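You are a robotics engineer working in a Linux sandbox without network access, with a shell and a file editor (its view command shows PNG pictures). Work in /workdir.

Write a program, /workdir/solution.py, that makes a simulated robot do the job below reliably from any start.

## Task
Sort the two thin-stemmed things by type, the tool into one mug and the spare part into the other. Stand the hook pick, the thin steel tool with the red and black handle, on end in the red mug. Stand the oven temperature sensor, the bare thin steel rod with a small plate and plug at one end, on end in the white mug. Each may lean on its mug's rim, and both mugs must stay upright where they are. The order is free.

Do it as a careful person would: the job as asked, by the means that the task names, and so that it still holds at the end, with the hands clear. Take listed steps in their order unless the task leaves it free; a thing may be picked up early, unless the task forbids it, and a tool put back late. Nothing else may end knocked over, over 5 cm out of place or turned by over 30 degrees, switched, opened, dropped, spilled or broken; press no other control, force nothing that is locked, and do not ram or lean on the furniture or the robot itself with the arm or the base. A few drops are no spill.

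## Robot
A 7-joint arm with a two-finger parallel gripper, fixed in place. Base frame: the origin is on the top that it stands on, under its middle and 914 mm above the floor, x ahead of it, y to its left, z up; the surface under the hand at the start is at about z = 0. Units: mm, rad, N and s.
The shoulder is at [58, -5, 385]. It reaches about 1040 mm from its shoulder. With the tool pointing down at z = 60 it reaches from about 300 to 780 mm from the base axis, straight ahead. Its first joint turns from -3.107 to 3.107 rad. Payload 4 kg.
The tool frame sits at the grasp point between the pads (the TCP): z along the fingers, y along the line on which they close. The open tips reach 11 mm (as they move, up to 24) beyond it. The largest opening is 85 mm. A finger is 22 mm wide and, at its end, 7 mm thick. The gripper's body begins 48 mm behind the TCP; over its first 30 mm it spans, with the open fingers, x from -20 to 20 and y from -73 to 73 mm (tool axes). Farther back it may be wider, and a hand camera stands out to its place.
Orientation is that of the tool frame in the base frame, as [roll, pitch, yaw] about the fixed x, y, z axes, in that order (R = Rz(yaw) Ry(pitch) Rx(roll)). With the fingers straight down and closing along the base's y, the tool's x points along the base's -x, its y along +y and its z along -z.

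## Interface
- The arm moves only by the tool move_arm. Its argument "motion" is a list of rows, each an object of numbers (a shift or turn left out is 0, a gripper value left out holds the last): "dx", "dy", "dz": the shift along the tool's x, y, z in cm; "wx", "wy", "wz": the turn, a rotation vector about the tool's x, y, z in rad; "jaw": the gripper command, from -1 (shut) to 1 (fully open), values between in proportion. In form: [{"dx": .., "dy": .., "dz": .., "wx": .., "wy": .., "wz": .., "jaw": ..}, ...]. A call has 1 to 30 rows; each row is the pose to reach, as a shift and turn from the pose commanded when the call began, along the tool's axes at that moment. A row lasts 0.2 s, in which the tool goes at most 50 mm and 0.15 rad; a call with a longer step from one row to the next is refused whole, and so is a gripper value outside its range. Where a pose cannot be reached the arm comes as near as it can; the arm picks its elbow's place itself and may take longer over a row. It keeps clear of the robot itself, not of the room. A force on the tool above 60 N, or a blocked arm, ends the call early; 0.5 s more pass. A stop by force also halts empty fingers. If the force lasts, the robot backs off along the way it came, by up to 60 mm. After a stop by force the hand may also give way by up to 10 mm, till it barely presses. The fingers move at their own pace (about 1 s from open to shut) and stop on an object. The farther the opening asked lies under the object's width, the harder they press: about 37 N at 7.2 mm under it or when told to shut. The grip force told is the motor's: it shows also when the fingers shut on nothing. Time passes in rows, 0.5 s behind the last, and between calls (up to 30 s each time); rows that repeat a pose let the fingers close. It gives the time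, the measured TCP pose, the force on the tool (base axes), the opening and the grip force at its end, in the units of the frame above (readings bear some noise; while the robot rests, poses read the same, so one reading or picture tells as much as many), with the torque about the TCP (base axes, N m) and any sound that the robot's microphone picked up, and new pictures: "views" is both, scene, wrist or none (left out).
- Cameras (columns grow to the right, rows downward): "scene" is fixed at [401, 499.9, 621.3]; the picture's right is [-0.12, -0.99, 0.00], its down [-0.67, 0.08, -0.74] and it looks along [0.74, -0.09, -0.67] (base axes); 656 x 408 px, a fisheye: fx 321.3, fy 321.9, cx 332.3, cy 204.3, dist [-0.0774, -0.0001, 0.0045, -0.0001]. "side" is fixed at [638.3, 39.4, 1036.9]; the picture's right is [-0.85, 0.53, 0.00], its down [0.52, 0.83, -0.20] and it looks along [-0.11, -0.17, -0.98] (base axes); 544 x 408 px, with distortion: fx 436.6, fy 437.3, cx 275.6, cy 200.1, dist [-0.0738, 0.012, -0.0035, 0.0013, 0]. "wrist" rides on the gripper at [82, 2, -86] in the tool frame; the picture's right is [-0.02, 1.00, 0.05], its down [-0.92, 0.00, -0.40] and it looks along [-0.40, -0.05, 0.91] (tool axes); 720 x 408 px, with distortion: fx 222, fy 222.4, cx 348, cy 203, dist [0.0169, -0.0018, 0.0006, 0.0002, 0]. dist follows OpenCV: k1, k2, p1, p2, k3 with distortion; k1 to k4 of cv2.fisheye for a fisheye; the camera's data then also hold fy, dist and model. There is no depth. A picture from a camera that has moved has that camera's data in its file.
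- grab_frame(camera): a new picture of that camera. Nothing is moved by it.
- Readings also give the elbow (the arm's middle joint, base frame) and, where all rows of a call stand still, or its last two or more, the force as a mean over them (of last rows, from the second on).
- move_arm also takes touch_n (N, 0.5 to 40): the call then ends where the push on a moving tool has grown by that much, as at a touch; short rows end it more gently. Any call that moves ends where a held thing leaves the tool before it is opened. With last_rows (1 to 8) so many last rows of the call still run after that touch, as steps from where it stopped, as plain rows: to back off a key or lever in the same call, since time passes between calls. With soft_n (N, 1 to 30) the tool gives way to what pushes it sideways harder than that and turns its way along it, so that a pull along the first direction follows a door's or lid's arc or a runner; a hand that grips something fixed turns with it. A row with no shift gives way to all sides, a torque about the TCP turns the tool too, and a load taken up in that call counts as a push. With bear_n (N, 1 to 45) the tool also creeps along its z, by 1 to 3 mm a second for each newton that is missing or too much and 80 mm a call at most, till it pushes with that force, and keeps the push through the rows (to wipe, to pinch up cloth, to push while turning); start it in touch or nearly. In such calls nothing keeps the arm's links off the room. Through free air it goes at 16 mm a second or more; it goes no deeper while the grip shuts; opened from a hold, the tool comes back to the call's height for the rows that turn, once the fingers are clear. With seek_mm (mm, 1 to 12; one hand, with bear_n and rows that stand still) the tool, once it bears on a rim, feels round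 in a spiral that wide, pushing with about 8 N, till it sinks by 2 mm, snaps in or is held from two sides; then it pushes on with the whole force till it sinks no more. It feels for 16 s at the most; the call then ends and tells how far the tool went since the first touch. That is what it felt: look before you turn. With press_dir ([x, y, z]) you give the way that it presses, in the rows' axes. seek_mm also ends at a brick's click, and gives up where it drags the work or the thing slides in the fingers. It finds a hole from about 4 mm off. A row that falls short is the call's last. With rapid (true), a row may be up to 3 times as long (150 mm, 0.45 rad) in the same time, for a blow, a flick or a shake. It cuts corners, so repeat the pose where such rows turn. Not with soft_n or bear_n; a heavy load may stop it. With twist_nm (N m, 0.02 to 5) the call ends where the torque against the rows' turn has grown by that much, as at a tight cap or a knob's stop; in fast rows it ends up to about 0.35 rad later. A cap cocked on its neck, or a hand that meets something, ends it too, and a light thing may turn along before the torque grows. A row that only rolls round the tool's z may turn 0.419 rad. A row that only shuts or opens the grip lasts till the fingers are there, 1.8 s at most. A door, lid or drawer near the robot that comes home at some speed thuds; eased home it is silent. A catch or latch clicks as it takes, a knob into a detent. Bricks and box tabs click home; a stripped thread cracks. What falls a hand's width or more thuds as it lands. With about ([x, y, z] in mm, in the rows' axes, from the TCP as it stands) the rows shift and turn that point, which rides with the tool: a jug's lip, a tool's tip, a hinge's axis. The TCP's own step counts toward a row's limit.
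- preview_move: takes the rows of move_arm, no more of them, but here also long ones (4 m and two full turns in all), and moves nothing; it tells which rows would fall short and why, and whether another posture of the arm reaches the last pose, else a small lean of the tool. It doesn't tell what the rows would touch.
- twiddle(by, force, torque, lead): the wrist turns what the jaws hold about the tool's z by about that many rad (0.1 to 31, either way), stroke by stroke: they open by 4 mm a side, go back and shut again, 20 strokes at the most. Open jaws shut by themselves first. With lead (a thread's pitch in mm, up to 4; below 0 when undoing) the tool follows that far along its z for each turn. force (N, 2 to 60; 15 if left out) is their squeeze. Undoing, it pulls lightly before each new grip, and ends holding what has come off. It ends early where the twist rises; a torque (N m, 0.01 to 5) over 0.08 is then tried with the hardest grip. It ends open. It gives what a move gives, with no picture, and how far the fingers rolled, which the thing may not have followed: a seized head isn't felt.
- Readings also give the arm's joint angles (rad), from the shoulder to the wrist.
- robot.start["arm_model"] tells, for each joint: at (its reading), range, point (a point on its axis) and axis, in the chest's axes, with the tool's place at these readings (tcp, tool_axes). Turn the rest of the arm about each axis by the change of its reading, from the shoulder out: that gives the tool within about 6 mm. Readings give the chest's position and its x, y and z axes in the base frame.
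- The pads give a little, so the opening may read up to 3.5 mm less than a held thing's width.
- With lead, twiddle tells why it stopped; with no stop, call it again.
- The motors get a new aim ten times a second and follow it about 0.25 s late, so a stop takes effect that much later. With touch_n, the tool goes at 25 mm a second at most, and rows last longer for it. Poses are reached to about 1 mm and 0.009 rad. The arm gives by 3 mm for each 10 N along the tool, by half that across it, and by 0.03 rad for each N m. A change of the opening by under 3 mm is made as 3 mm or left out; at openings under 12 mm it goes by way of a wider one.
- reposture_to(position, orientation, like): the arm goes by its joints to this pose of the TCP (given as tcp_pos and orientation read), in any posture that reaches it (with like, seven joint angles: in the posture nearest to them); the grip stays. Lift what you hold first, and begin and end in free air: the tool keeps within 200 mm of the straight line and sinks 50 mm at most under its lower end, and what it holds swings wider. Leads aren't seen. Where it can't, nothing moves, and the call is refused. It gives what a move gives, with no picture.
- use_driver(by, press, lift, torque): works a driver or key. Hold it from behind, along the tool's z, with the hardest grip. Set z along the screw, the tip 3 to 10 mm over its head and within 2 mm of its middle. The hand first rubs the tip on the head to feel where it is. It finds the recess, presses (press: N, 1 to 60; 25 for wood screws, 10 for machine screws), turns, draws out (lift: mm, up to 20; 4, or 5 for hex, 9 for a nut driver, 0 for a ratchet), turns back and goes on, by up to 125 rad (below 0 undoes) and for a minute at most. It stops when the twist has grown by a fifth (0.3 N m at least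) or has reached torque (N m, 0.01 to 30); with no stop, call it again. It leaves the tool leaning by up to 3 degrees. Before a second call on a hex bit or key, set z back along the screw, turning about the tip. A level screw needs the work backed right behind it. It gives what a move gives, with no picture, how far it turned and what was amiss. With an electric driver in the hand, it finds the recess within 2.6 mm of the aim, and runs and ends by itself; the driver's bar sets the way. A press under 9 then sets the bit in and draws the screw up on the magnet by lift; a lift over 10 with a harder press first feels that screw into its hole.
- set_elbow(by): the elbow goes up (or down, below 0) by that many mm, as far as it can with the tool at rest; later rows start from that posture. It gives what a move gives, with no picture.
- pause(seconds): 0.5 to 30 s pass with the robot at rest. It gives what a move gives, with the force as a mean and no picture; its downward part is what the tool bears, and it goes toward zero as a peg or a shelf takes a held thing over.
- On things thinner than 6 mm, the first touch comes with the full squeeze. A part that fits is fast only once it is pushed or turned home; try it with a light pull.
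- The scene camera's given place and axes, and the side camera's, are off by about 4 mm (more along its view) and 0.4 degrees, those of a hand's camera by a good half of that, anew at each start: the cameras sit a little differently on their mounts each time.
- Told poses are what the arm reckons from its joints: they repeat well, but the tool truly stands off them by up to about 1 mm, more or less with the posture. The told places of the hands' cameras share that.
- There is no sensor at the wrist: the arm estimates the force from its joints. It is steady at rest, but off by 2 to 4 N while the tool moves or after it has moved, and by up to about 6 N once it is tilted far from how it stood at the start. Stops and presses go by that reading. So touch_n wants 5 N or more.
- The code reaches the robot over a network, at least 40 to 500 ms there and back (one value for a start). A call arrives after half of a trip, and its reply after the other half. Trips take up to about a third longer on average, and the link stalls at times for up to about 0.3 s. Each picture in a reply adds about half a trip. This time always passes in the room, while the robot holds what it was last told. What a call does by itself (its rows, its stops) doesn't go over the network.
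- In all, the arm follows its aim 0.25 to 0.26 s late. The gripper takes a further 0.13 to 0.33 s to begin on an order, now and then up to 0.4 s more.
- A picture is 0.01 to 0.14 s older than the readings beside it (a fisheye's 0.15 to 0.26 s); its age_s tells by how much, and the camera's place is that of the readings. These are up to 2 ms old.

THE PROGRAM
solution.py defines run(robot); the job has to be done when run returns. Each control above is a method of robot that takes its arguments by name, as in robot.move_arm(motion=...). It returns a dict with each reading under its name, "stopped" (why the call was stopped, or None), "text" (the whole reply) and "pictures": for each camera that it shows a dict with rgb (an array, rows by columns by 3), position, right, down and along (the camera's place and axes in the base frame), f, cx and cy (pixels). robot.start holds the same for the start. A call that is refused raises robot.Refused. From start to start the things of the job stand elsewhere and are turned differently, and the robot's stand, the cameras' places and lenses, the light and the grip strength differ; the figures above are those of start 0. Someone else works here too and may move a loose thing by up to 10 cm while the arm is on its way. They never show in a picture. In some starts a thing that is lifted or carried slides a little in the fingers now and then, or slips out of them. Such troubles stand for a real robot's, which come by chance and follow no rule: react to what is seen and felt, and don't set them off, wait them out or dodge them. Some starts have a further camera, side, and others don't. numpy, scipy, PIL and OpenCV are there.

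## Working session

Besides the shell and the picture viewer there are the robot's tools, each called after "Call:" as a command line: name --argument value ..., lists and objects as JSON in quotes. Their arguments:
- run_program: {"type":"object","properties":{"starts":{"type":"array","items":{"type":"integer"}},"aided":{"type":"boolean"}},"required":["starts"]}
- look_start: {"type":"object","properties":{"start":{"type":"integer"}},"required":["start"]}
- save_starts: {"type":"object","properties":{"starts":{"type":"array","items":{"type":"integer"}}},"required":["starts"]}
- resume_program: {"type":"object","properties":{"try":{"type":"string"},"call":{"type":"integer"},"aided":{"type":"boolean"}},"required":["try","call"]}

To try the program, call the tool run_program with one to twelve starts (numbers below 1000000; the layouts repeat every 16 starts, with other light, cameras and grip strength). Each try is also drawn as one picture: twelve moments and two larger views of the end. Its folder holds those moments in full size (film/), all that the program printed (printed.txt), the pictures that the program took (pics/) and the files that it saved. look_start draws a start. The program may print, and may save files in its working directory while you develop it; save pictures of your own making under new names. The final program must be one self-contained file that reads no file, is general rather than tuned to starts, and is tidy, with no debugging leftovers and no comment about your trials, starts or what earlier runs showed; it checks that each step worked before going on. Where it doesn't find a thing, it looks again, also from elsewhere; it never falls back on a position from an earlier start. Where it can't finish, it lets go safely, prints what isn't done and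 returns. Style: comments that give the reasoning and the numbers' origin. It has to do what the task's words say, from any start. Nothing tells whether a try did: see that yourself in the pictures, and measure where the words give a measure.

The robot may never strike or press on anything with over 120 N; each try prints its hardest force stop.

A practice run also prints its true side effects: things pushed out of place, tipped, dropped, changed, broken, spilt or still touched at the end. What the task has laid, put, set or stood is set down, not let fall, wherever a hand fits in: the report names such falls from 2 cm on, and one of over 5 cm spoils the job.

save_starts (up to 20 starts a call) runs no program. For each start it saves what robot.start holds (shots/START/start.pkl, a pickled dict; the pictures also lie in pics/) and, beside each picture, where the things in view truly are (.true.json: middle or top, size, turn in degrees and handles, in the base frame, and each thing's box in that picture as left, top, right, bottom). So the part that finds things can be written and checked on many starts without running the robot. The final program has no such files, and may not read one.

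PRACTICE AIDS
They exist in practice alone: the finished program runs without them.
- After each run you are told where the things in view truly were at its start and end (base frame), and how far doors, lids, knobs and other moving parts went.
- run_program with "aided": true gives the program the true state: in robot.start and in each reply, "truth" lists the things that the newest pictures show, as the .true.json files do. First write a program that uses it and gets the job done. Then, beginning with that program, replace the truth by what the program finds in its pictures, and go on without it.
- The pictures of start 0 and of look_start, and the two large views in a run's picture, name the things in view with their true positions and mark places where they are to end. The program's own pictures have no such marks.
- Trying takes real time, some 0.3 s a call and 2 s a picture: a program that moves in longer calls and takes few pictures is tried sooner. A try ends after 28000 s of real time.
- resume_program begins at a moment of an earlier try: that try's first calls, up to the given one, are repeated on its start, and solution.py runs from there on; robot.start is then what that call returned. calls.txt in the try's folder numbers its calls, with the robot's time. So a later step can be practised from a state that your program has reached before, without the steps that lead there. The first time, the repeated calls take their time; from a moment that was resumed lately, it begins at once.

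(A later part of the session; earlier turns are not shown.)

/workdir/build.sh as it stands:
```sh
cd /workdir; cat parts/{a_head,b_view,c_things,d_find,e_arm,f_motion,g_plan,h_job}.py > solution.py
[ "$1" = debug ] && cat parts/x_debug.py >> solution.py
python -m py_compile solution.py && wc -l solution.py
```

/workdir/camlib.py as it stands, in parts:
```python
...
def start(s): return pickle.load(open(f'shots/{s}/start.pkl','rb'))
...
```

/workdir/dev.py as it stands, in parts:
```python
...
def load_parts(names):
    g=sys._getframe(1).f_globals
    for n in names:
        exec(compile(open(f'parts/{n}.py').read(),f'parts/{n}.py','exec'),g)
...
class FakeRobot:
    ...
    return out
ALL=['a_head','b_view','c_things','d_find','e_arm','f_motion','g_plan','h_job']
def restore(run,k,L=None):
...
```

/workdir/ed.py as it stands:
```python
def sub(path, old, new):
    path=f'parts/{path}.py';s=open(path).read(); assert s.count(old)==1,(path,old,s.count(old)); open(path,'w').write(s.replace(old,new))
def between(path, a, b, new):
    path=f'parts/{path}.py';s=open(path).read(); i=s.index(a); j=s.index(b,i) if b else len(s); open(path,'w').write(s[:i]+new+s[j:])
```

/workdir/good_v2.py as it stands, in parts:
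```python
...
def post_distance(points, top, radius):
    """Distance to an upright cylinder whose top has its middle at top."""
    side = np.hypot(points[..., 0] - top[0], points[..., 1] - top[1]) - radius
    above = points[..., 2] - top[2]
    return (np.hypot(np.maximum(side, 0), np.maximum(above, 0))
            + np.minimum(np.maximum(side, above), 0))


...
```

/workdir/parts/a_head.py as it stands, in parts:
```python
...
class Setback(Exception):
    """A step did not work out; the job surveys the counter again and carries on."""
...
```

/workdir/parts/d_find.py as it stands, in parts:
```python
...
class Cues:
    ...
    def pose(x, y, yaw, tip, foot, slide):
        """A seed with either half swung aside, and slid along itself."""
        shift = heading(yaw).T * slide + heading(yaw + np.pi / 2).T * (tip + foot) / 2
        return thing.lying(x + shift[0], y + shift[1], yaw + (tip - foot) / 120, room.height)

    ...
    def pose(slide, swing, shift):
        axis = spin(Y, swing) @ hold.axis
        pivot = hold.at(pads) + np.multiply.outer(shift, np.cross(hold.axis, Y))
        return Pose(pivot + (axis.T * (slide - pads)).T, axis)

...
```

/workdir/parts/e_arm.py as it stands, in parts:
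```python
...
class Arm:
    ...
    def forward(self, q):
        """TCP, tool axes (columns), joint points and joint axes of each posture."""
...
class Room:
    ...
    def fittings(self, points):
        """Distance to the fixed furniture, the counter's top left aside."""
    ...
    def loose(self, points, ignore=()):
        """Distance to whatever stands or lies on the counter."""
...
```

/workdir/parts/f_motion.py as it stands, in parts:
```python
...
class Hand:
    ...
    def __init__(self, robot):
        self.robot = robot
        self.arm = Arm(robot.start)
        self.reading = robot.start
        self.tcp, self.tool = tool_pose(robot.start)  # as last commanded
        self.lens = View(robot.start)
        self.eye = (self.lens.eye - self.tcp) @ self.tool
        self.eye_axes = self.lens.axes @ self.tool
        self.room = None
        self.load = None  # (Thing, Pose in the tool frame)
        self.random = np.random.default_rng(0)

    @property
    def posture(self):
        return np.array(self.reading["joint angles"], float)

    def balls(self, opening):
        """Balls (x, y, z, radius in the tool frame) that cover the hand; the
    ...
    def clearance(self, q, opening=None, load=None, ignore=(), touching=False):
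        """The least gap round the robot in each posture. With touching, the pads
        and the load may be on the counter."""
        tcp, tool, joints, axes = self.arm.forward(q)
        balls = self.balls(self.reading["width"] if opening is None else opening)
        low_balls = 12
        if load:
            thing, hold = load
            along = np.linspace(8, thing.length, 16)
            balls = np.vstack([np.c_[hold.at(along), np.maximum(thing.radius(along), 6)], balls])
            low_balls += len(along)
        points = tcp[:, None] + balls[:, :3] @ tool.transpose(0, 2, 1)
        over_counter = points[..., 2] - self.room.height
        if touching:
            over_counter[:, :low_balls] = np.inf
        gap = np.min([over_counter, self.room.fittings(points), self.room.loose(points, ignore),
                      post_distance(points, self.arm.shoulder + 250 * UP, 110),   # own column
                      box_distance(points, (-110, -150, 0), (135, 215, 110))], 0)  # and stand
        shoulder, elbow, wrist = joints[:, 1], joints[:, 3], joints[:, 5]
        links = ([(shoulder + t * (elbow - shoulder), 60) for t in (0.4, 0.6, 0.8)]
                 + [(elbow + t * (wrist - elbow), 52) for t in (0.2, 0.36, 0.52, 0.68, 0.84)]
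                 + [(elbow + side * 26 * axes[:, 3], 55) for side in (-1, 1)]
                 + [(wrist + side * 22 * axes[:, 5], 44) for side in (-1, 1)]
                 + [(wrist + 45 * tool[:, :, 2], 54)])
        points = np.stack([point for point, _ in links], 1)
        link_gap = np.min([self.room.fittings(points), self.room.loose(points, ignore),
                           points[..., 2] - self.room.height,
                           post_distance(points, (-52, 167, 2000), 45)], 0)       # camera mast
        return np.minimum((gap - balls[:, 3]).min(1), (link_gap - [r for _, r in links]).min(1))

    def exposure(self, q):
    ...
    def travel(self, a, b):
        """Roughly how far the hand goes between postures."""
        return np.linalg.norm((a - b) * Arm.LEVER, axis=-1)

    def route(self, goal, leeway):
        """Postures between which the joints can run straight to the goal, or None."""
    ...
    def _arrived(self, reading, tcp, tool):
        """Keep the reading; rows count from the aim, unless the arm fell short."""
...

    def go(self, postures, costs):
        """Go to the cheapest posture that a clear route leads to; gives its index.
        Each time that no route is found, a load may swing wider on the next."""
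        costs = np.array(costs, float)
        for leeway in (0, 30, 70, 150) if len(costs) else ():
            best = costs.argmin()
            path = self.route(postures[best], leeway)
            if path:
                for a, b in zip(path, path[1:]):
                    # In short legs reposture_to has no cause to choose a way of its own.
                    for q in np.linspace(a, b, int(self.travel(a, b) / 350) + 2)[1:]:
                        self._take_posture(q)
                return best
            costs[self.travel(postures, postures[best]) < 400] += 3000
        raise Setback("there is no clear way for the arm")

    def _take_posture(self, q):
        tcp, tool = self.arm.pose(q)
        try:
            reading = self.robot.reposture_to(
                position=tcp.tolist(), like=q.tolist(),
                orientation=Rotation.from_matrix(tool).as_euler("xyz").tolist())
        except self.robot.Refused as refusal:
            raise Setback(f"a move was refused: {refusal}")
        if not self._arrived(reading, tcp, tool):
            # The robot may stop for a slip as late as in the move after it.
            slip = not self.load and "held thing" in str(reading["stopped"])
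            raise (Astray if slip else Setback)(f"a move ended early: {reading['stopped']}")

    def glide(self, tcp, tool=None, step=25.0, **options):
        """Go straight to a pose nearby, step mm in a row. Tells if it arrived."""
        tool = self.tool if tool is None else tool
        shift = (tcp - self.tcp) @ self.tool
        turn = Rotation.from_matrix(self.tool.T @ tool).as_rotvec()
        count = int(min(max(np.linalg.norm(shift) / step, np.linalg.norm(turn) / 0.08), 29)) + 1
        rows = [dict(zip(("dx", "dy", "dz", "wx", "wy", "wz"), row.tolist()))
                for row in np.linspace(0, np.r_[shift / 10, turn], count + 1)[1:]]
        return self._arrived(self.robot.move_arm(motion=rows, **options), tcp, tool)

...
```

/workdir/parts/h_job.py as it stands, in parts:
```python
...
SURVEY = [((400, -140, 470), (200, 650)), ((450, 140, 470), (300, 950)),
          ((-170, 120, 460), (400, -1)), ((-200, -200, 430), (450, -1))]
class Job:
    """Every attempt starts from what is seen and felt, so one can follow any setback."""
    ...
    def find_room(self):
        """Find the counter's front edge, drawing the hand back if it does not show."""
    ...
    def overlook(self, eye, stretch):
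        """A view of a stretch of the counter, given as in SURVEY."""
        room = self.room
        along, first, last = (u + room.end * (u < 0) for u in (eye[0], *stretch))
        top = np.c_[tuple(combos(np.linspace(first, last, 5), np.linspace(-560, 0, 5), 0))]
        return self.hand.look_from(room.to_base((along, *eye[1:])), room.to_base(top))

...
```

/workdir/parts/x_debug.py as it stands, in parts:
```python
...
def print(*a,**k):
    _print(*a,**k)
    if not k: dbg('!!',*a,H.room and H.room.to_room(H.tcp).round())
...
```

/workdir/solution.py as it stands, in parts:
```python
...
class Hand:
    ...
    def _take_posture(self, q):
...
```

```bash
cd /workdir && export OMP_NUM_THREADS=1 OPENBLAS_NUM_THREADS=1 && cat > t_r.py <<'E'
from dev import *
load_parts(ALL)
np.set_printoptions(precision=2,suppress=True,linewidth=200)
for f in sorted(glob.glob('shots/*/start.pkl'),key=lambda p:int(p.split('/')[1])):
    s=pickle.load(open(f,'rb'));print(f.split('/')[1],s['joint angles'],s['tcp_pos'],s['elbow'])
job=Job(FakeRobot(320010));job.find_room();h=job.hand
print(job.room.yaw,job.room.origin)
def tp(q):
    tcp,tool,j,ax=h.arm.forward(q[None]);print(q,tcp[0].round(),'elbow',j[0,3].round(),'wrist',j[0,5].round(),h.clearance(q[None]))
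h._take_posture=tp;h.look=lambda:None
job.overlook(*SURVEY[0])
E
python t_r.py
```

```text
0 [-0.323, 0.365, -0.789, 1.672, 0.272, 1.218, 2.613] [448.2, 101.6, 363.0] [196.0, -53.2, 779.0]
1 [0.415, 0.454, 0.878, 1.642, -0.368, 1.218, -2.595] [491.9, -77.1, 340.8] [235.9, 68.9, 760.8]
2 [0.354, 0.422, 0.745, 1.641, -0.305, 1.197, -2.679] [493.1, -68.6, 340.7] [228.0, 55.3, 766.9]
3 [0.48, 0.49, 0.993, 1.644, -0.429, 1.243, -2.541] [492.2, -76.9, 340.5] [243.9, 86.1, 754.0]
4 [-0.545, 0.489, -0.813, 1.604, 0.374, 1.211, 2.798] [497.6, -1.2, 340.7] [222.0, -107.1, 758.1]
5 [0.243, 0.497, -0.456, 1.339, 0.216, 1.354, 2.445] [485.5, 244.1, 380.2] [254.0, 42.0, 755.9]
6 [-0.496, 0.674, -0.953, 1.484, 0.56, 1.274, 2.621] [542.7, 24.5, 319.1] [283.0, -130.0, 716.9]
7 [-0.885, 0.291, 0.103, 1.689, -0.031, 1.162, -2.145] [294.5, -336.0, 353.0] [133.0, -97.0, 788.1]
8 [0.424, 0.414, 0.7, 1.641, -0.283, 1.19, -2.801] [497.1, -26.2, 340.4] [220.9, 64.9, 768.1]
9 [-0.443, 0.49, -0.853, 1.405, 0.368, 1.408, 2.731] [514.4, 39.8, 401.0] [231.9, -89.9, 758.1]
10 [-0.267, 0.302, -0.709, 1.55, 0.199, 1.365, 2.683] [447.9, 103.9, 415.1] [175.0, -38.9, 788.1]
11 [0.417, 0.429, 0.782, 1.642, -0.321, 1.201, -2.704] [495.6, -52.4, 340.9] [227.1, 66.1, 765.1]
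12 [0.873, 0.675, 1.578, 1.66, -0.679, 1.504, -2.381] [472.9, -14.1, 375.1] [241.3, 198.1, 709.0]
13 [0.405, 0.457, 0.883, 1.644, -0.374, 1.22, -2.581] [490.9, -82.5, 340.4] [238.0, 68.0, 760.1]
14 [0.871, 0.749, 1.503, 1.655, -0.754, 1.461, -2.433] [497.5, 16.6, 340.9] [255.9, 215.9, 689.1]
15 [-0.319, 0.473, -0.766, 1.607, 0.346, 1.203, 2.623] [487.9, 85.9, 340.7] [236.1, -66.0, 761.1]
16 [0.449, 0.487, 0.983, 1.642, -0.422, 1.243, -2.52] [489.7, -88.0, 340.6] [244.9, 80.2, 754.1]
17 [-0.579, 0.503, -0.913, 1.517, 0.407, 1.318, 2.766] [504.6, 2.2, 371.3] [222.0, -114.9, 755.9]
18 [-0.23, 0.6, -0.969, 1.283, 0.487, 1.497, 2.456] [524.7, 142.4, 405.5] [285.1, -61.1, 735.1]
19 [0.48, 0.489, 0.993, 1.646, -0.429, 1.243, -2.541] [491.7, -76.6, 340.6] [243.0, 85.9, 754.0]
20 [0.831, 0.737, 1.485, 1.655, -0.74, 1.45, -2.405] [497.3, -0.6, 341.1] [262.0, 204.1, 691.9]
21 [0.485, 0.452, 0.867, 1.646, -0.363, 1.216, -2.681] [495.7, -44.2, 340.2] [230.1, 80.9, 761.0]
22 [-0.051, 0.538, -0.737, 1.401, 0.361, 1.339, 2.442] [502.1, 185.1, 368.9] [271.0, -16.9, 748.0]
23 [-1.162, 0.262, 0.075, 2.009, -0.026, 0.869, -1.89] [180.2, -329.5, 278.9] [99.1, -103.1, 791.0]
24 [-0.927, 0.426, 0.077, 1.555, -0.035, 1.161, -2.131] [319.6, -383.1, 333.0] [159.8, -143.2, 767.9]
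25 [-0.407, 0.527, -0.934, 1.604, 0.442, 1.234, 2.531] [488.8, 86.6, 341.4] [246.9, -88.9, 751.0]
26 [0.456, 0.463, -0.26, 1.246, 0.115, 1.447, 2.436] [463.3, 284.3, 414.5] [229.9, 76.9, 762.1]
27 [0.197, 0.548, -0.518, 1.443, 0.278, 1.225, 2.395] [486.0, 242.7, 331.1] [273.1, 37.1, 745.9]
28 [0.386, 0.445, 0.838, 1.642, -0.349, 1.211, -2.613] [491.1, -79.8, 340.5] [235.1, 62.9, 763.0]
29 [0.405, 0.457, 0.885, 1.644, -0.374, 1.22, -2.583] [490.9, -82.4, 340.5] [238.1, 68.0, 760.1]
30 [-0.492, 0.482, -0.791, 1.606, 0.36, 1.206, 2.772] [496.3, 16.5, 340.2] [225.1, -96.0, 760.0]
31 [-0.377, 0.506, -0.873, 1.606, 0.405, 1.222, 2.566] [488.0, 86.1, 340.6] [243.1, -80.9, 755.0]
32 [0.368, 0.445, 0.841, 1.642, -0.351, 1.213, -2.592] [489.7, -88.3, 340.6] [236.1, 59.9, 762.1]
33 [-0.138, 0.426, -0.815, 1.464, 0.311, 1.384, 2.452] [461.8, 171.5, 404.1] [227.0, -30.9, 770.0]
34 [0.433, 0.454, 0.874, 1.644, -0.367, 1.218, -2.62] [493.0, -68.6, 340.3] [235.0, 71.9, 761.0]
35 [-0.353, 0.431, -1.049, 1.616, 0.384, 1.318, 2.386] [436.0, 146.3, 383.6] [217.9, -66.9, 769.1]
36 [-0.545, 0.489, -0.815, 1.604, 0.374, 1.211, 2.798] [497.5, -0.5, 340.4] [222.1, -107.0, 758.0]
37 [-0.264, 0.585, -0.661, 1.497, 0.374, 1.189, 2.684] [539.0, 68.6, 313.4] [279.0, -66.1, 737.8]
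38 [0.054, 0.379, 0.424, 1.632, -0.166, 1.166, -2.731] [485.5, -106.1, 340.4] [218.1, 2.9, 774.9]
39 [-0.386, 0.48, 0.36, 1.403, -0.175, 1.288, -2.386] [464.7, -280.0, 358.8] [240.1, -79.0, 757.3]
40 [0.443, 0.419, 0.731, 1.642, -0.297, 1.194, -2.786] [496.9, -26.4, 340.7] [221.1, 69.1, 766.9]
41 [-0.093, 0.55, -0.745, 1.41, 0.375, 1.325, 2.471] [510.7, 167.5, 362.8] [274.0, -26.8, 746.1]
42 [-0.154, 0.634, -0.785, 1.499, 0.466, 1.201, 2.436] [522.4, 149.7, 306.3] [301.0, -45.0, 727.0]
43 [-0.457, 0.358, -0.801, 1.583, 0.264, 1.312, 2.763] [465.8, 49.1, 392.1] [184.9, -70.1, 779.8]
44 [-2.372, -0.712, -1.314, 1.923, -0.691, 1.464, -1.913] [365.7, -89.7, 352.2] [253.7, 202.1, 698.9]
45 [0.461, 0.487, 0.99, 1.644, -0.428, 1.243, -2.531] [490.9, -83.6, 341.1] [244.0, 81.9, 754.2]
46 [0.03, 0.508, 0.698, 1.41, -0.326, 1.34, -2.463] [509.7, -188.1, 367.4] [267.9, -1.0, 751.1]
47 [0.337, 0.49, 0.778, 1.339, -0.339, 1.447, -2.719] [539.7, -62.2, 403.4] [253.0, 59.9, 753.9]
48 [0.368, 0.445, 0.841, 1.642, -0.351, 1.213, -2.592] [489.6, -88.0, 340.5] [236.1, 60.1, 761.9]
49 [0.572, 0.454, 0.85, 1.749, -0.377, 1.112, -2.744] [483.8, -7.3, 309.9] [222.9, 96.0, 760.9]
50 [-0.541, 0.452, -1.112, 1.621, 0.415, 1.33, 2.51] [451.6, 86.0, 383.7] [208.1, -99.9, 766.0]
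51 [0.911, 0.726, 1.504, 1.731, -0.737, 1.405, -2.423] [480.0, 17.8, 330.0] [242.8, 217.9, 695.0]
52 [0.269, 0.408, 0.871, 1.494, -0.314, 1.384, -2.522] [482.6, -135.8, 399.1] [228.1, 38.0, 769.0]
53 [0.445, 0.433, 0.798, 1.642, -0.328, 1.204, -2.716] [496.0, -43.8, 340.9] [226.1, 71.0, 764.9]
54 [0.052, 0.38, 0.424, 1.63, -0.168, 1.168, -2.731] [485.8, -106.3, 340.9] [218.0, 2.0, 775.0]
55 [0.431, 0.419, 0.728, 1.642, -0.297, 1.194, -2.779] [496.4, -30.8, 340.1] [221.9, 67.0, 766.8]
56 [0.424, 0.414, 0.702, 1.641, -0.283, 1.19, -2.8] [497.3, -26.6, 340.9] [220.0, 65.1, 769.0]
62 [-0.824, 0.354, 0.061, 1.754, -0.024, 1.033, -2.25] [330.2, -317.5, 308.6] [156.1, -111.0, 779.1]
71 [0.412, 0.414, 0.698, 1.642, -0.281, 1.189, -2.791] [496.5, -31.1, 339.9] [221.0, 63.1, 768.1]
72 [0.443, 0.421, 0.731, 1.641, -0.295, 1.196, -2.78] [497.5, -27.0, 340.8] [222.0, 68.9, 766.9]
100 [-0.813, 0.403, 0.066, 1.597, -0.03, 1.141, -2.257] [356.5, -340.9, 332.0] [170.1, -124.0, 771.9]
101 [0.483, 0.45, 0.867, 1.644, -0.363, 1.216, -2.679] [495.5, -44.9, 340.7] [229.8, 80.0, 761.1]
102 [-0.195, 0.613, -0.869, 1.415, 0.469, 1.328, 2.447] [523.5, 147.4, 349.5] [292.0, -54.0, 731.9]
103 [0.431, 0.419, 0.73, 1.642, -0.297, 1.194, -2.779] [497.0, -30.9, 340.5] [221.9, 67.1, 767.0]
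104 [-0.667, 0.496, 0.112, 1.41, -0.054, 1.239, -2.358] [428.8, -333.5, 341.6] [214.8, -128.9, 753.9]
105 [-0.473, 0.592, -1.084, 1.602, 0.541, 1.279, 2.44] [488.6, 86.6, 340.7] [261.0, -112.9, 737.0]
106 [0.806, 0.679, 1.543, 1.7, -0.686, 1.45, -2.318] [470.6, -38.7, 357.3] [255.0, 186.0, 708.0]
107 [0.468, 0.452, 0.869, 1.644, -0.363, 1.216, -2.662] [495.0, -52.0, 340.4] [231.0, 78.2, 760.8]
108 [-0.55, 0.436, -1.126, 1.574, 0.398, 1.384, 2.527] [451.6, 85.6, 402.9] [203.1, -98.0, 769.1]
109 [0.499, 0.328, -0.267, 1.691, 0.094, 1.134, 2.349] [375.7, 267.1, 341.9] [180.1, 58.9, 783.9]
110 [0.258, 0.311, 0.925, 1.616, -0.255, 1.342, -2.44] [429.1, -165.4, 401.5] [191.1, 26.9, 784.0]
111 [0.48, 0.361, 0.953, 1.618, -0.3, 1.319, -2.625] [467.1, -81.6, 387.5] [199.9, 64.0, 776.9]
112 [0.449, 0.487, 0.984, 1.644, -0.424, 1.241, -2.519] [489.6, -87.7, 340.6] [245.0, 80.0, 753.9]
113 [0.393, 0.473, -0.284, 1.318, 0.131, 1.37, 2.468] [474.2, 265.3, 388.6] [238.0, 68.0, 759.8]
114 [0.356, 0.422, 0.747, 1.641, -0.304, 1.197, -2.683] [492.9, -69.0, 340.7] [228.2, 55.1, 767.0]
115 [0.48, 0.489, 0.993, 1.646, -0.429, 1.243, -2.541] [491.4, -76.9, 340.7] [243.1, 85.9, 754.0]
5000 [-0.337, 0.442, 0.389, 1.44, -0.169, 1.293, -2.403] [457.8, -264.0, 366.9] [230.1, -66.1, 764.0]
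5001 [-0.473, 0.592, -1.086, 1.602, 0.541, 1.279, 2.438] [488.4, 87.5, 340.9] [260.9, -113.0, 736.9]
5002 [-0.295, 0.302, -0.716, 1.55, 0.201, 1.367, 2.704] [449.2, 95.1, 415.4] [174.0, -42.0, 787.9]
5003 [0.417, 0.429, 0.782, 1.642, -0.319, 1.201, -2.704] [494.8, -52.3, 340.8] [227.0, 66.1, 765.1]
5004 [-2.368, -0.709, -1.311, 1.918, -0.686, 1.468, -1.925] [366.1, -89.7, 355.0] [252.0, 202.0, 700.1]
5005 [0.463, 0.489, 0.988, 1.646, -0.426, 1.243, -2.527] [490.5, -82.6, 340.5] [244.1, 83.1, 754.2]
5006 [-0.492, 0.482, -0.791, 1.606, 0.36, 1.206, 2.77] [497.1, 16.7, 340.6] [225.0, -96.0, 760.0]
5007 [-0.319, 0.473, -0.766, 1.607, 0.346, 1.201, 2.623] [488.1, 85.9, 340.5] [235.9, -66.0, 761.0]
5008 [0.447, 0.487, 0.983, 1.642, -0.424, 1.243, -2.519] [490.2, -88.4, 341.0] [245.1, 79.9, 754.2]
5009 [0.367, 0.492, 0.796, 1.33, -0.346, 1.459, -2.733] [541.1, -52.3, 407.1] [251.9, 66.0, 754.2]
5010 [-0.318, 0.349, -0.78, 1.641, 0.255, 1.258, 2.632] [447.9, 102.2, 377.1] [190.0, -50.0, 781.9]
5011 [-0.49, 0.62, -0.918, 1.412, 0.492, 1.349, 2.698] [543.7, 16.9, 355.0] [268.1, -120.0, 730.0]
5012 [0.283, 0.314, 0.93, 1.628, -0.26, 1.33, -2.454] [432.0, -157.5, 396.9] [192.0, 30.2, 783.0]
5013 [0.257, 0.496, -0.452, 1.33, 0.213, 1.363, 2.438] [483.3, 248.5, 383.3] [253.0, 44.1, 756.2]
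5014 [0.297, 0.379, 0.744, 1.649, -0.271, 1.22, -2.635] [475.6, -97.1, 355.1] [215.2, 40.0, 774.0]
5015 [0.412, 0.414, 0.696, 1.641, -0.281, 1.19, -2.793] [497.0, -30.4, 340.7] [220.8, 63.2, 769.1]
5016 [-0.384, 0.461, 0.358, 1.546, -0.171, 1.166, -2.367] [444.0, -273.0, 326.4] [232.9, -76.1, 761.0]
5017 [-0.407, 0.527, -0.935, 1.606, 0.443, 1.236, 2.532] [487.5, 87.1, 340.5] [246.8, -89.1, 751.0]
5018 [-0.044, 0.597, -0.703, 1.45, 0.394, 1.236, 2.438] [516.7, 180.7, 325.4] [293.1, -17.0, 735.1]
5019 [0.468, 0.452, 0.869, 1.644, -0.363, 1.216, -2.662] [494.8, -52.0, 340.4] [231.0, 78.0, 761.3]
5020 [0.471, 0.489, 0.991, 1.646, -0.428, 1.243, -2.534] [491.2, -79.8, 340.4] [243.9, 84.2, 754.1]
5021 [0.031, 0.548, -0.646, 1.471, 0.339, 1.236, 2.424] [495.9, 201.1, 335.5] [276.0, -0.0, 746.1]
5022 [-0.766, 0.304, 0.072, 1.667, -0.024, 1.169, -2.299] [345.7, -304.0, 354.8] [147.0, -90.9, 786.0]
5023 [-0.377, 0.506, -0.873, 1.606, 0.405, 1.223, 2.566] [488.0, 86.0, 341.0] [243.0, -80.9, 755.2]
5024 [-0.262, 0.454, -0.843, 1.639, 0.358, 1.21, 2.484] [461.7, 131.8, 346.7] [232.1, -54.0, 764.9]
5025 [0.443, 0.492, -0.251, 1.393, 0.122, 1.271, 2.438] [466.1, 279.6, 354.8] [241.0, 80.0, 756.1]
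5026 [-2.262, -0.473, -1.447, 1.85, -0.478, 1.379, -2.213] [366.4, -84.3, 383.8] [177.9, 158.9, 756.1]
5027 [0.393, 0.443, 0.838, 1.642, -0.349, 1.211, -2.62] [491.7, -76.2, 340.7] [234.0, 63.9, 763.0]
5028 [-0.599, 0.525, -0.918, 1.6, 0.438, 1.234, 2.738] [498.3, -1.3, 340.3] [226.0, -122.9, 750.9]
5029 [-2.443, -0.817, -1.726, 1.414, -0.803, 1.566, -2.491] [542.9, 22.2, 353.0] [290.1, 209.0, 668.9]
5030 [0.293, 0.536, 0.874, 1.412, -0.41, 1.382, -2.555] [532.5, -109.3, 373.4] [272.0, 56.0, 744.0]
5031 [-0.075, 0.515, 0.602, 1.459, -0.297, 1.26, -2.435] [500.4, -211.4, 341.7] [269.0, -22.1, 749.0]
5032 [0.119, 0.541, 0.759, 1.609, -0.398, 1.154, -2.409] [496.4, -167.9, 303.4] [280.0, 18.8, 742.9]
5033 [-0.354, 0.691, -0.953, 1.499, 0.578, 1.253, 2.471] [535.7, 92.8, 308.0] [305.1, -99.0, 712.0]
5034 [0.009, 0.586, -0.675, 1.201, 0.358, 1.468, 2.506] [538.4, 185.4, 398.7] [289.1, -5.0, 737.9]
5035 [0.415, 0.429, 0.782, 1.642, -0.319, 1.201, -2.705] [495.3, -52.1, 341.0] [227.2, 66.0, 764.8]
5036 [0.471, 0.489, 0.991, 1.646, -0.428, 1.243, -2.534] [491.0, -79.8, 340.6] [243.9, 84.0, 753.9]
5037 [0.403, 0.457, 0.883, 1.642, -0.372, 1.22, -2.583] [490.6, -83.3, 340.4] [237.8, 67.9, 760.0]
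5038 [-0.728, 0.29, 0.14, 1.546, -0.042, 1.307, -2.271] [347.6, -312.8, 396.6] [146.9, -85.1, 788.0]
5039 [-0.031, 0.588, -0.703, 1.51, 0.396, 1.19, 2.405] [502.0, 187.3, 313.4] [288.8, -13.9, 737.0]
70016 [0.583, 1.011, 1.939, 2.108, -0.913, 1.56, -1.51] [354.2, -128.1, 285.7] [368.1, 186.0, 603.0]
70017 [0.478, 0.489, 0.993, 1.646, -0.428, 1.243, -2.538] [491.6, -77.4, 340.7] [243.1, 86.0, 754.0]
70018 [0.356, 0.424, 0.745, 1.641, -0.304, 1.199, -2.688] [492.7, -68.1, 340.3] [229.2, 55.0, 766.0]
70019 [0.393, 0.445, 0.838, 1.642, -0.349, 1.211, -2.621] [491.9, -76.5, 340.5] [234.0, 64.0, 763.0]
70020 [0.827, 0.737, 1.485, 1.653, -0.74, 1.45, -2.409] [497.9, -1.5, 341.1] [263.1, 203.9, 692.1]
70021 [-0.264, 0.588, -0.665, 1.501, 0.379, 1.183, 2.676] [538.6, 69.7, 311.1] [280.0, -66.2, 736.9]
70022 [0.054, 0.38, 0.424, 1.632, -0.166, 1.166, -2.73] [485.7, -106.3, 340.1] [219.1, 3.0, 775.1]
70023 [-1.082, 0.429, 0.15, 1.751, -0.075, 0.967, -1.88] [222.5, -402.5, 278.8] [138.0, -158.0, 766.9]
320010 [-2.152, -0.545, -1.346, 1.819, -0.532, 1.473, -2.244] [372.7, -48.7, 398.1] [174.2, 191.8, 741.0]
0.10822328608972034 [-15.29 140.77   0.  ]
[-1.86 -0.38 -1.32  1.8  -0.32  1.56 -2.23] [318. -10. 425.] elbow [ 97. 160. 773.] wrist [356. -14. 733.] [38.6]
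[-1.57 -0.22 -1.28  1.79 -0.1   1.64 -2.22] [272.  -6. 446.] elbow [ 50. 100. 794.] wrist [346.   7. 747.] [17.25]
[-1.32 -0.12 -1.28  1.84  0.07  1.64 -2.19] [246. -14. 439.] elbow [ 37.  51. 802.] wrist [342.  38. 728.] [27.34]
[-1.07 -0.01 -1.28  1.89  0.25  1.65 -2.17] [239. -28. 430.] elbow [ 47.   3. 806.] wrist [337.  73. 706.] [14.35]
[-1.01  0.02 -1.28  1.91  0.29  1.64 -2.16] [241. -31. 428.] elbow [ 52.  -6. 806.] wrist [335.  81. 700.] [14.04]
[-0.74  0.14 -1.29  1.98  0.48  1.63 -2.14] [260. -39. 413.] elbow [ 91. -42. 803.] wrist [320. 126. 668.] [27.41]
[-0.46  0.26 -1.29  2.05  0.67  1.62 -2.12] [297. -25. 396.] elbow [146. -53. 794.] wrist [294. 173. 634.] [15.46]
[-0.18  0.37 -1.29  2.13  0.86  1.61 -2.11] [338.  20. 376.] elbow [204. -37. 779.] wrist [253. 217. 599.] [31.29]
```

```bash
cd /workdir && for n in 320010 44 5004 5026 5029 0 1 2; do python - <<E
import pickle,numpy as np
s=pickle.load(open('shots/$n/start.pkl','rb'))
print($n,{k:np.round(p['position']).tolist() for k,p in s['pictures'].items()})
E
done; ls -d runs/*start44 runs/*start5004 runs/*start5026 runs/*start5029 2>/dev/null; grep -l "refused" runs/*/printed.txt; cat > probe2.py <<'E'


def run(robot):
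    np.set_printoptions(precision=2,suppress=True,linewidth=200)
    job=Job(robot);job.find_room();h=job.hand
    a=np.array([-1.86,-0.38,-1.32,1.8,-0.32,1.56,-2.23]);b=np.array([-1.57,-0.22,-1.28,1.79,-0.1,1.64,-2.22]);c=np.array([-1.32,-0.12,-1.28,1.84,0.07,1.64,-2.19]);d=np.array([-1.07,-0.01,-1.28,1.89,0.25,1.65,-2.17])
    def t(q):
        tcp,tool,j,ax=h.arm.forward(q[None])
        try:
            h._take_posture(q);r='ok'
        except Setback as s: r=str(s)
        print(q,'elbow',j[0,3].round(),h.clearance(q[None]),r,h.posture,h.reading['time_s'])
    for q in [a,b,*np.linspace(a,b,6)[1:],*np.linspace(b,c,4)[1:],d]: t(q)
E
cat good_v2.py probe2.py > solution.py
```

```text
320010 {'scene': [401.0, 499.0, 621.0], 'wrist': [292.0, -54.0, 483.0], 'side': [610.0, 201.0, 1019.0]}
44 {'scene': [50.0, 499.0, 781.0], 'wrist': [291.0, -95.0, 434.0], 'side': [665.0, 111.0, 1037.0]}
5004 {'scene': [401.0, 499.0, 622.0], 'wrist': [288.0, -90.0, 441.0], 'side': [539.0, -8.0, 1066.0]}
5026 {'scene': [51.0, 650.0, 781.0], 'wrist': [289.0, -85.0, 465.0], 'side': [629.0, 151.0, 1021.0]}
5029 {'scene': [51.0, 500.0, 778.0], 'wrist': [464.0, 20.0, 437.0], 'side': [749.0, 111.0, 1026.0]}
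0 {'scene': [401.0, 500.0, 621.0], 'wrist': [368.0, 104.0, 449.0], 'side': [638.0, 39.0, 1037.0]}
1 {'scene': [219.0, 499.0, 619.0], 'wrist': [412.0, -77.0, 424.0], 'side': [453.0, -186.0, 1396.0]}
2 {'scene': [399.0, 499.0, 621.0], 'wrist': [416.0, -73.0, 424.0], 'side': [436.0, 188.0, 1378.0]}
runs/034_start320010/printed.txt
```

View /workdir/runs/034_start320010/pics/000_side.png

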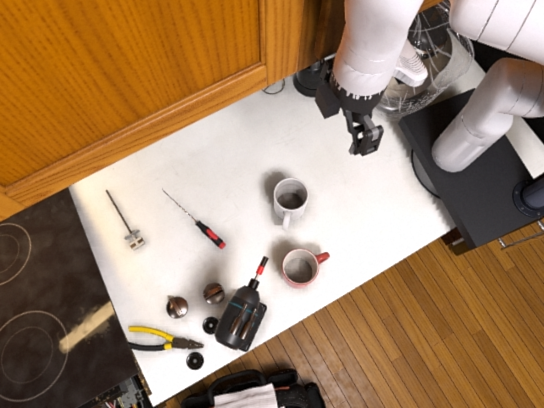

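Call:
run_program --starts '[320010]'

```text
start 320010: the program ran to its end; ended at 7 s after 11 calls; force stops 0; side effects: none; picture: runs/036_start320010/film.png
truly, at the start (base frame, mm): hook pick middle [675.0, -128.0, 9.0], turned -66.0 degrees; mug middle [474.0, 96.0, 46.0], turned -177.0 degrees; oven temperature sensor middle [833.0, -194.0, 5.0], turned 101.0 degrees; mug middle [453.0, -46.0, 46.0], turned 55.0 degrees; driver chuck middle [588.0, 92.0, 197.0], turned to -0.0 degrees (shut 0.0, open 360.0); corkscrew button middle [239.0, -364.0, 220.0], slid to -0.0 (shut 0.0, open 2.0); frother button middle [364.0, -404.0, 208.0], slid to -0.0 (shut 0.0, open 2.0); driver trigger middle [636.0, 136.0, 154.0], slid to -0.0 (shut 0.0, open 7.0); direction switch middle [648.0, 152.0, 173.0], slid to -4.0 (shut -4.0, open 4.0); milk frother middle [344.0, -398.0, 168.0], turned -155.0 degrees; electric corkscrew middle [249.0, -378.0, 163.0], turned -144.0 degrees; impact driver middle [650.0, 149.0, 140.0], turned -138.0 degrees; mixer head middle [54.0, -316.0, 238.0], turned to -0.0 degrees (shut 0.0, open 45.0)
truly, at the end (base frame, mm): hook pick middle [675.0, -128.0, 9.0], turned -66.0 degrees; mug middle [474.0, 96.0, 46.0], turned -177.0 degrees; oven temperature sensor middle [833.0, -194.0, 5.0], turned 101.0 degrees; mug middle [453.0, -46.0, 46.0], turned 55.0 degrees; mixer head middle [54.0, -316.0, 238.0], turned to -0.0 degrees (shut 0.0, open 45.0); corkscrew button middle [239.0, -364.0, 220.0], slid to -0.0 (shut 0.0, open 2.0); mixer dust cover middle [51.0, -288.0, 151.0], turned -174.0 degrees; grocery wall cupboard door middle [148.0, -158.0, 827.0], turned to 0.0 degrees (shut 0.0, open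 105.0); driver chuck middle [588.0, 92.0, 197.0], turned to -0.0 degrees (shut 0.0, open 360.0); electric corkscrew middle [249.0, -378.0, 163.0], turned -144.0 degrees; mixer whisk middle [49.0, -269.0, 117.0], turned to -0.0 degrees (shut 0.0, open 360.0)
truly, parts that move: driver chuck turns from 0 (shut) to 360 (open) degrees: -0 at the start, -0 to -0 on the way, -0 at the end; corkscrew button slides from 0 (shut) to 2 (open) mm: -0 at the start, -0 to -0 on the way, -0 at the end; frother button slides from 0 (shut) to 2 (open) mm: -0 at the start, -0 to -0 on the way, -0 at the end; driver trigger slides from 0 (shut) to 7 (open) mm: -0 at the start, -0 to -0 on the way, -0 at the end; direction switch slides from -4 (shut) to 4 (open) mm: -4 at the start, -4 to -4 on the way, -4 at the end; mixer head turns from 0 (shut) to 45 (open) degrees: -0 at the start, -0 to -0 on the way, -0 at the end; grocery wall cupboard door turns from 0 (shut) to 105 (open) degrees: 0 at the start, 0 to 0 on the way, 0 at the end; mixer whisk turns from 0 (shut) to 360 (open) degrees: -0 at the start, -0 to -0 on the way, -0 at the end
[-1.86 -0.38 -1.32  1.8  -0.32  1.56 -2.23] elbow [ 96. 158. 773.] [38.73] ok [-1.86 -0.4  -1.3   1.8  -0.33  1.57 -2.2 ] 1.6
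[-1.57 -0.22 -1.28  1.79 -0.1   1.64 -2.22] elbow [ 50.  98. 794.] [18.3] a move was refused: it found no way there; nothing moved [-1.86 -0.4  -1.3   1.8  -0.33  1.57 -2.2 ] 1.6
[-1.8  -0.35 -1.31  1.8  -0.28  1.58 -2.23] elbow [ 84. 148. 778.] [31.] ok [-1.82 -0.36 -1.31  1.8  -0.29  1.58 -2.2 ] 2.6
[-1.74 -0.32 -1.3   1.8  -0.23  1.59 -2.23] elbow [ 74. 136. 783.] [26.41] ok [-1.75 -0.33 -1.28  1.8  -0.25  1.59 -2.2 ] 3.5
[-1.69 -0.28 -1.3   1.79 -0.19  1.61 -2.22] elbow [ 64. 124. 787.] [25.26] a move was refused: it found no way there; nothing moved [-1.75 -0.33 -1.28  1.8  -0.25  1.59 -2.2 ] 3.5
[-1.63 -0.25 -1.29  1.79 -0.14  1.62 -2.22] elbow [ 56. 111. 791.] [21.32] a move was refused: it found no way there; nothing moved [-1.75 -0.33 -1.28  1.8  -0.25  1.59 -2.2 ] 3.5
[-1.57 -0.22 -1.28  1.79 -0.1   1.64 -2.22] elbow [ 50.  98. 794.] [18.3] a move was refused: it found no way there; nothing moved [-1.75 -0.33 -1.28  1.8  -0.25  1.59 -2.2 ] 3.5
[-1.49 -0.19 -1.28  1.81 -0.04  1.64 -2.21] elbow [ 43.  83. 797.] [16.49] a move was refused: it found no way there; nothing moved [-1.75 -0.33 -1.28  1.8  -0.25  1.59 -2.2 ] 3.5
[-1.4  -0.15 -1.28  1.82  0.01  1.64 -2.2 ] elbow [ 38.  68. 800.] [19.33] a move was refused: it found no way there; nothing moved [-1.75 -0.33 -1.28  1.8  -0.25  1.59 -2.2 ] 3.5
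[-1.32 -0.12 -1.28  1.84  0.07  1.64 -2.19] elbow [ 36.  52. 802.] [26.19] a move was refused: it found no way there; nothing moved [-1.75 -0.33 -1.28  1.8  -0.25  1.59 -2.2 ] 3.5
[-1.07 -0.01 -1.28  1.89  0.25  1.65 -2.17] elbow [ 46.   4. 806.] [15.14] ok [-1.08 -0.01 -1.28  1.89  0.25  1.65 -2.17] 6.5
```

```bash
cd /workdir && export OMP_NUM_THREADS=1 OPENBLAS_NUM_THREADS=1 && cat > probe2.py <<'E'


def run(robot):
    np.set_printoptions(precision=2,suppress=True,linewidth=200)
    job=Job(robot);job.find_room();h=job.hand
    def mast(q):
        tcp, tool, joints, axes = h.arm.forward(q)
        shoulder, elbow, wrist = joints[:, 1], joints[:, 3], joints[:, 5]
        links = ([(shoulder + t * (elbow - shoulder), 60) for t in (0.4, 0.6, 0.8)]
                 + [(elbow + t * (wrist - elbow), 52) for t in (0.2, 0.36, 0.52, 0.68, 0.84)]
                 + [(elbow + side * 26 * axes[:, 3], 55) for side in (-1, 1)])
        points = np.stack([point for point, _ in links], 1)
        return post_distance(points, (-52, 167, 2000), 45)-[r for _, r in links]
    a=np.array([-1.86,-0.38,-1.32,1.8,-0.32,1.56,-2.23]);b=np.array([-1.57,-0.22,-1.28,1.79,-0.1,1.64,-2.22]);c=np.array([-1.32,-0.12,-1.28,1.84,0.07,1.64,-2.19]);d=np.array([-1.07,-0.01,-1.28,1.89,0.25,1.65,-2.17])
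    Q=np.array([a,*np.linspace(a,b,6)[1:],*np.linspace(b,c,4)[1:],d])
    print(mast(Q).round())
E
cat good_v2.py probe2.py > p2.py; python - <<'E'
from dev import *
import p2
p2.run(FakeRobot(320010))
E
```

```text
[[ 56.  45.  41. 108. 155. 203. 252. 301.  39.  62.]
 [ 55.  42.  34. 100. 148. 197. 246. 296.  31.  48.]
 [ 55.  40.  30.  93. 143. 192. 242. 291.  26.  37.]
 [ 56.  40.  28.  89. 139. 189. 238. 288.  25.  28.]
 [ 58.  42.  28.  87. 136. 186. 236. 285.  28.  21.]
 [ 60.  45.  31.  87. 136. 185. 234. 284.  33.  18.]
 [ 63.  49.  35.  87. 134. 182. 230. 279.  41.  16.]
 [ 68.  55.  42.  89. 134. 180. 227. 275.  52.  19.]
 [ 72.  61.  51.  93. 135. 179. 224. 271.  65.  26.]
 [ 91.  89.  87. 119. 149. 183. 221. 262. 115.  66.]]
```

```bash
cd /workdir && export OMP_NUM_THREADS=1 OPENBLAS_NUM_THREADS=1 && cp -r parts parts_bak4 && python - <<'E'
from ed import *
sub('f_motion','''        self.random = np.random.default_rng(0)
''','''        self.refused = np.empty((0, 7))  # postures that the robot would not take
        self.random = np.random.default_rng(0)
''')
sub('f_motion','''        link_gap = np.min([self.room.fittings(points), self.room.loose(points, ignore),
                           points[..., 2] - self.room.height,
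                           post_distance(points, (-52, 167, 2000), 45)], 0)       # camera mast
        return np.minimum((gap - balls[:, 3]).min(1), (link_gap - [r for _, r in links]).min(1))
''','''        # The camera mast is 45 in radius, and the robot will not come within 35 of it.
        link_gap = np.min([self.room.fittings(points), self.room.loose(points, ignore),
                           points[..., 2] - self.room.height,
                           post_distance(points, (-52, 167, 2000), 45 + 35)], 0)
        # A refused posture counts as touching something, and those near it as close to that.
        unwilling = 0.1 * self.travel(q[:, None], self.refused)
        return np.c_[gap - balls[:, 3], link_gap - [r for _, r in links], unwilling].min(1)
''')
between('f_motion','    def go(self','    def glide(self','''    def go(self, postures, costs):
        """Go to the cheapest posture that a clear route leads to; gives its index.
        Each time that no route is found, a load may swing wider on the next."""
        costs = np.array(costs, float)
        for leeway in (0, 30, 70, 150) if len(costs) else ():
            best = costs.argmin()
            path = self.route(postures[best], leeway)
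            if path and all(self._run_joints(a, b) for a, b in zip(path, path[1:])):
                return best
            costs[self.travel(postures, postures[best]) < 400] += 3000
        raise Setback("there is no clear way for the arm")

    def _run_joints(self, a, b):
        """Go straight from posture a to b, unless the robot refuses; tells if it did.
        In short legs reposture_to has no cause to choose a way of its own."""
        for q in np.linspace(a, b, int(self.travel(a, b) / 350) + 2)[1:]:
            tcp, tool = self.arm.pose(q)
            try:
                reading = self.robot.reposture_to(
                    position=tcp.tolist(), like=q.tolist(),
                    orientation=Rotation.from_matrix(tool).as_euler("xyz").tolist())
            except self.robot.Refused:
                self.refused = np.vstack([self.refused, q])
                return False
            if not self._arrived(reading, tcp, tool):
                # The robot may stop for a slip as late as in the move after it.
                slip = not self.load and "held thing" in str(reading["stopped"])
                raise (Astray if slip else Setback)(f"a move ended early: {reading['stopped']}")
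        return True

''')
E
cat ed.py; sed -n '/def go(self/,/def lower/p' parts/f_motion.py; cat > t_r.py <<'E'
from dev import *
load_parts(ALL)
np.set_printoptions(precision=2,suppress=True,linewidth=200)
for f in sorted(glob.glob('shots/*/start.pkl'),key=lambda p:int(p.split('/')[1])):
    n=int(f.split('/')[1])
    if n not in (320010,44,5004,5026,5029,70016,14,51,12,20,106): continue
    job=Job(FakeRobot(n));job.find_room();h=job.hand
    P=[]
    def tp(a,b):
        P.append(h.travel(a,b));return True
    h._run_joints=tp;h.look=lambda:None
    t=time.time();job.overlook(*SURVEY[0]);print(n,h.clearance(h.posture[None]),np.round(P),round(time.time()-t,1))
E
python t_r.py
```

```text
def sub(path, old, new):
    path=f'parts/{path}.py';s=open(path).read(); assert s.count(old)==1,(path,old,s.count(old)); open(path,'w').write(s.replace(old,new))
def between(path, a, b, new):
    path=f'parts/{path}.py';s=open(path).read(); i=s.index(a); j=s.index(b,i) if b else len(s); open(path,'w').write(s[:i]+new+s[j:])
    def go(self, postures, costs):
        """Go to the cheapest posture that a clear route leads to; gives its index.
        Each time that no route is found, a load may swing wider on the next."""
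        costs = np.array(costs, float)
        for leeway in (0, 30, 70, 150) if len(costs) else ():
            best = costs.argmin()
            path = self.route(postures[best], leeway)
            if path and all(self._run_joints(a, b) for a, b in zip(path, path[1:])):
                return best
            costs[self.travel(postures, postures[best]) < 400] += 3000
        raise Setback("there is no clear way for the arm")

    def _run_joints(self, a, b):
        """Go straight from posture a to b, unless the robot refuses; tells if it did.
        In short legs reposture_to has no cause to choose a way of its own."""
        for q in np.linspace(a, b, int(self.travel(a, b) / 350) + 2)[1:]:
            tcp, tool = self.arm.pose(q)
            try:
                reading = self.robot.reposture_to(
                    position=tcp.tolist(), like=q.tolist(),
                    orientation=Rotation.from_matrix(tool).as_euler("xyz").tolist())
            except self.robot.Refused:
                self.refused = np.vstack([self.refused, q])
                return False
            if not self._arrived(reading, tcp, tool):
                # The robot may stop for a slip as late as in the move after it.
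                slip = not self.load and "held thing" in str(reading["stopped"])
                raise (Astray if slip else Setback)(f"a move ended early: {reading['stopped']}")
        return True

    def glide(self, tcp, tool=None, step=25.0, **options):
        """Go straight to a pose nearby, step mm in a row. Tells if it arrived."""
        tool = self.tool if tool is None else tool
        shift = (tcp - self.tcp) @ self.tool
        turn = Rotation.from_matrix(self.tool.T @ tool).as_rotvec()
        count = int(min(max(np.linalg.norm(shift) / step, np.linalg.norm(turn) / 0.08), 29)) + 1
        rows = [dict(zip(("dx", "dy", "dz", "wx", "wy", "wz"), row.tolist()))
                for row in np.linspace(0, np.r_[shift / 10, turn], count + 1)[1:]]
        return self._arrived(self.robot.move_arm(motion=rows, **options), tcp, tool)

    def lower(self, tcp, tool, down):
12 [58.7] [211.] 0.2
14 [70.01] [396.] 0.2
20 [73.67] [457.] 0.2
44 [10.8] [ 656. 1233.] 2.2
51 [64.7] [252.] 0.2
106 [13.5] [152.] 0.2
5004 [10.11] [ 143.  408.  141. 1324.  197.] 6.7
5026 [-5.39] [ 490. 1032.] 1.0
5029 [63.32] [ 731. 1228.  333.] 4.8
70016 [-1.62] [459.] 0.2
320010 [-5.36] [ 503. 1208.  315.] 2.6
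```

```bash
cd /workdir && bash build.sh && cp solution.py good_v3.py && cat > probe2.py <<'E'


def run(robot):
    np.set_printoptions(precision=2,suppress=True,linewidth=200)
    job=Job(robot);job.find_room();h=job.hand
    for k in range(8):
        try:
            job.overlook(*SURVEY[0]);print('arrived',len(h.refused),h.posture);break
        except Setback as s: print(s,len(h.refused),h.posture)
E
sed 's/45 + 35)/45)/' good_v3.py | cat - probe2.py > solution.py
```

```text
1578 solution.py
```

Call:
run_program --starts '[320010,5026]' --aided true

```text
start 320010: the program ran to its end; ended at 33 s after 15 calls; force stops 0; side effects: none; picture: runs/037_start320010/film.png
truly, at the start (base frame, mm): hook pick middle [675.0, -128.0, 9.0], turned -66.0 degrees; mug middle [474.0, 96.0, 46.0], turned -177.0 degrees; oven temperature sensor middle [833.0, -194.0, 5.0], turned 101.0 degrees; mug middle [453.0, -46.0, 46.0], turned 55.0 degrees; driver chuck middle [588.0, 92.0, 197.0], turned to -0.0 degrees (shut 0.0, open 360.0); corkscrew button middle [239.0, -364.0, 220.0], slid to -0.0 (shut 0.0, open 2.0); frother button middle [364.0, -404.0, 208.0], slid to -0.0 (shut 0.0, open 2.0); driver trigger middle [636.0, 136.0, 154.0], slid to -0.0 (shut 0.0, open 7.0); direction switch middle [648.0, 152.0, 173.0], slid to -4.0 (shut -4.0, open 4.0); milk frother middle [344.0, -398.0, 168.0], turned -155.0 degrees; electric corkscrew middle [249.0, -378.0, 163.0], turned -144.0 degrees; impact driver middle [650.0, 149.0, 140.0], turned -138.0 degrees; mixer head middle [54.0, -316.0, 238.0], turned to -0.0 degrees (shut 0.0, open 45.0)
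truly, at the end (base frame, mm): hook pick middle [675.0, -128.0, 9.0], turned -66.0 degrees; mug middle [474.0, 96.0, 46.0], turned -177.0 degrees; oven temperature sensor middle [833.0, -194.0, 5.0], turned 101.0 degrees; mug middle [453.0, -46.0, 46.0], turned 55.0 degrees; driver chuck middle [588.0, 92.0, 197.0], turned to -0.0 degrees (shut 0.0, open 360.0); direction switch middle [648.0, 152.0, 173.0], slid to -4.0 (shut -4.0, open 4.0); driver trigger middle [636.0, 136.0, 154.0], slid to -0.0 (shut 0.0, open 7.0); impact driver middle [650.0, 149.0, 140.0], turned -138.0 degrees; battery pack middle [654.0, 152.0, 19.0], turned -138.0 degrees; range knob middle [692.0, 64.0, 13.0], turned -175.0 degrees
truly, parts that move: driver chuck turns from 0 (shut) to 360 (open) degrees: -0 at the start, -0 to -0 on the way, -0 at the end; corkscrew button slides from 0 (shut) to 2 (open) mm: -0 at the start, -0 to -0 on the way, -0 at the end; frother button slides from 0 (shut) to 2 (open) mm: -0 at the start, -0 to -0 on the way, -0 at the end; driver trigger slides from 0 (shut) to 7 (open) mm: -0 at the start, -0 to -0 on the way, -0 at the end; direction switch slides from -4 (shut) to 4 (open) mm: -4 at the start, -4 to -4 on the way, -4 at the end; mixer head turns from 0 (shut) to 45 (open) degrees: -0 at the start, -0 to -0 on the way, -0 at the end; grocery wall cupboard door turns from 0 (shut) to 105 (open) degrees: 0 at the start, 0 to 0 on the way, 0 at the end; plate wall cupboard door turns from 0 (shut) to 105 (open) degrees: 0 at the start, 0 to 0 on the way, 0 at the end
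arrived 3 [-0.08  0.63 -0.64  1.22  0.52  1.8   2.94]

start 5026: the program ran to its end; ended at 9 s after 6 calls; force stops 0; side effects: none; picture: runs/037_start5026/film.png
truly, at the start (base frame, mm): hook pick middle [697.0, -147.0, 9.0], turned -58.0 degrees; mug middle [511.0, 90.0, 47.0], turned -14.0 degrees; oven temperature sensor middle [799.0, -269.0, 5.0], turned 104.0 degrees; mug middle [482.0, -141.0, 47.0], turned -51.0 degrees; driver chuck middle [619.0, 60.0, 197.0], turned to -0.0 degrees (shut 0.0, open 360.0); corkscrew button middle [257.0, -386.0, 221.0], slid to -0.0 (shut 0.0, open 2.0); milk frother middle [355.0, -416.0, 168.0], turned 158.0 degrees; electric corkscrew middle [267.0, -399.0, 164.0], turned -145.0 degrees; mixer head middle [74.0, -332.0, 238.0], turned to -0.0 degrees (shut 0.0, open 45.0); outlet reset button middle [401.0, -475.0, 247.0], slid to 0.0 (shut 0.0, open 2.0); mixer dust cover middle [71.0, -304.0, 151.0], turned -175.0 degrees
truly, at the end (base frame, mm): hook pick middle [697.0, -147.0, 9.0], turned -58.0 degrees; mug middle [511.0, 90.0, 47.0], turned -14.0 degrees; oven temperature sensor middle [799.0, -269.0, 5.0], turned 104.0 degrees; mug middle [482.0, -141.0, 47.0], turned -51.0 degrees; driver chuck middle [619.0, 60.0, 197.0], turned to -0.0 degrees (shut 0.0, open 360.0); direction switch middle [681.0, 119.0, 173.0], slid to -4.0 (shut -4.0, open 4.0); impact driver middle [683.0, 115.0, 140.0], turned -139.0 degrees
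truly, parts that move: driver chuck turns from 0 (shut) to 360 (open) degrees: -0 at the start, -0 to -0 on the way, -0 at the end; corkscrew button slides from 0 (shut) to 2 (open) mm: -0 at the start, -0 to -0 on the way, -0 at the end; mixer head turns from 0 (shut) to 45 (open) degrees: -0 at the start, -0 to -0 on the way, -0 at the end; outlet reset button slides from 0 (shut) to 2 (open) mm: 0 at the start, 0 to 0 on the way, 0 at the end; direction switch slides from -4 (shut) to 4 (open) mm: -4 at the start, -4 to -4 on the way, -4 at the end
arrived 0 [-0.72  0.22 -1.65  2.01  0.78  1.44 -1.65]
```

```bash
cd /workdir && bash build.sh && cmp solution.py good_v3.py
```

```text
1578 solution.py
```

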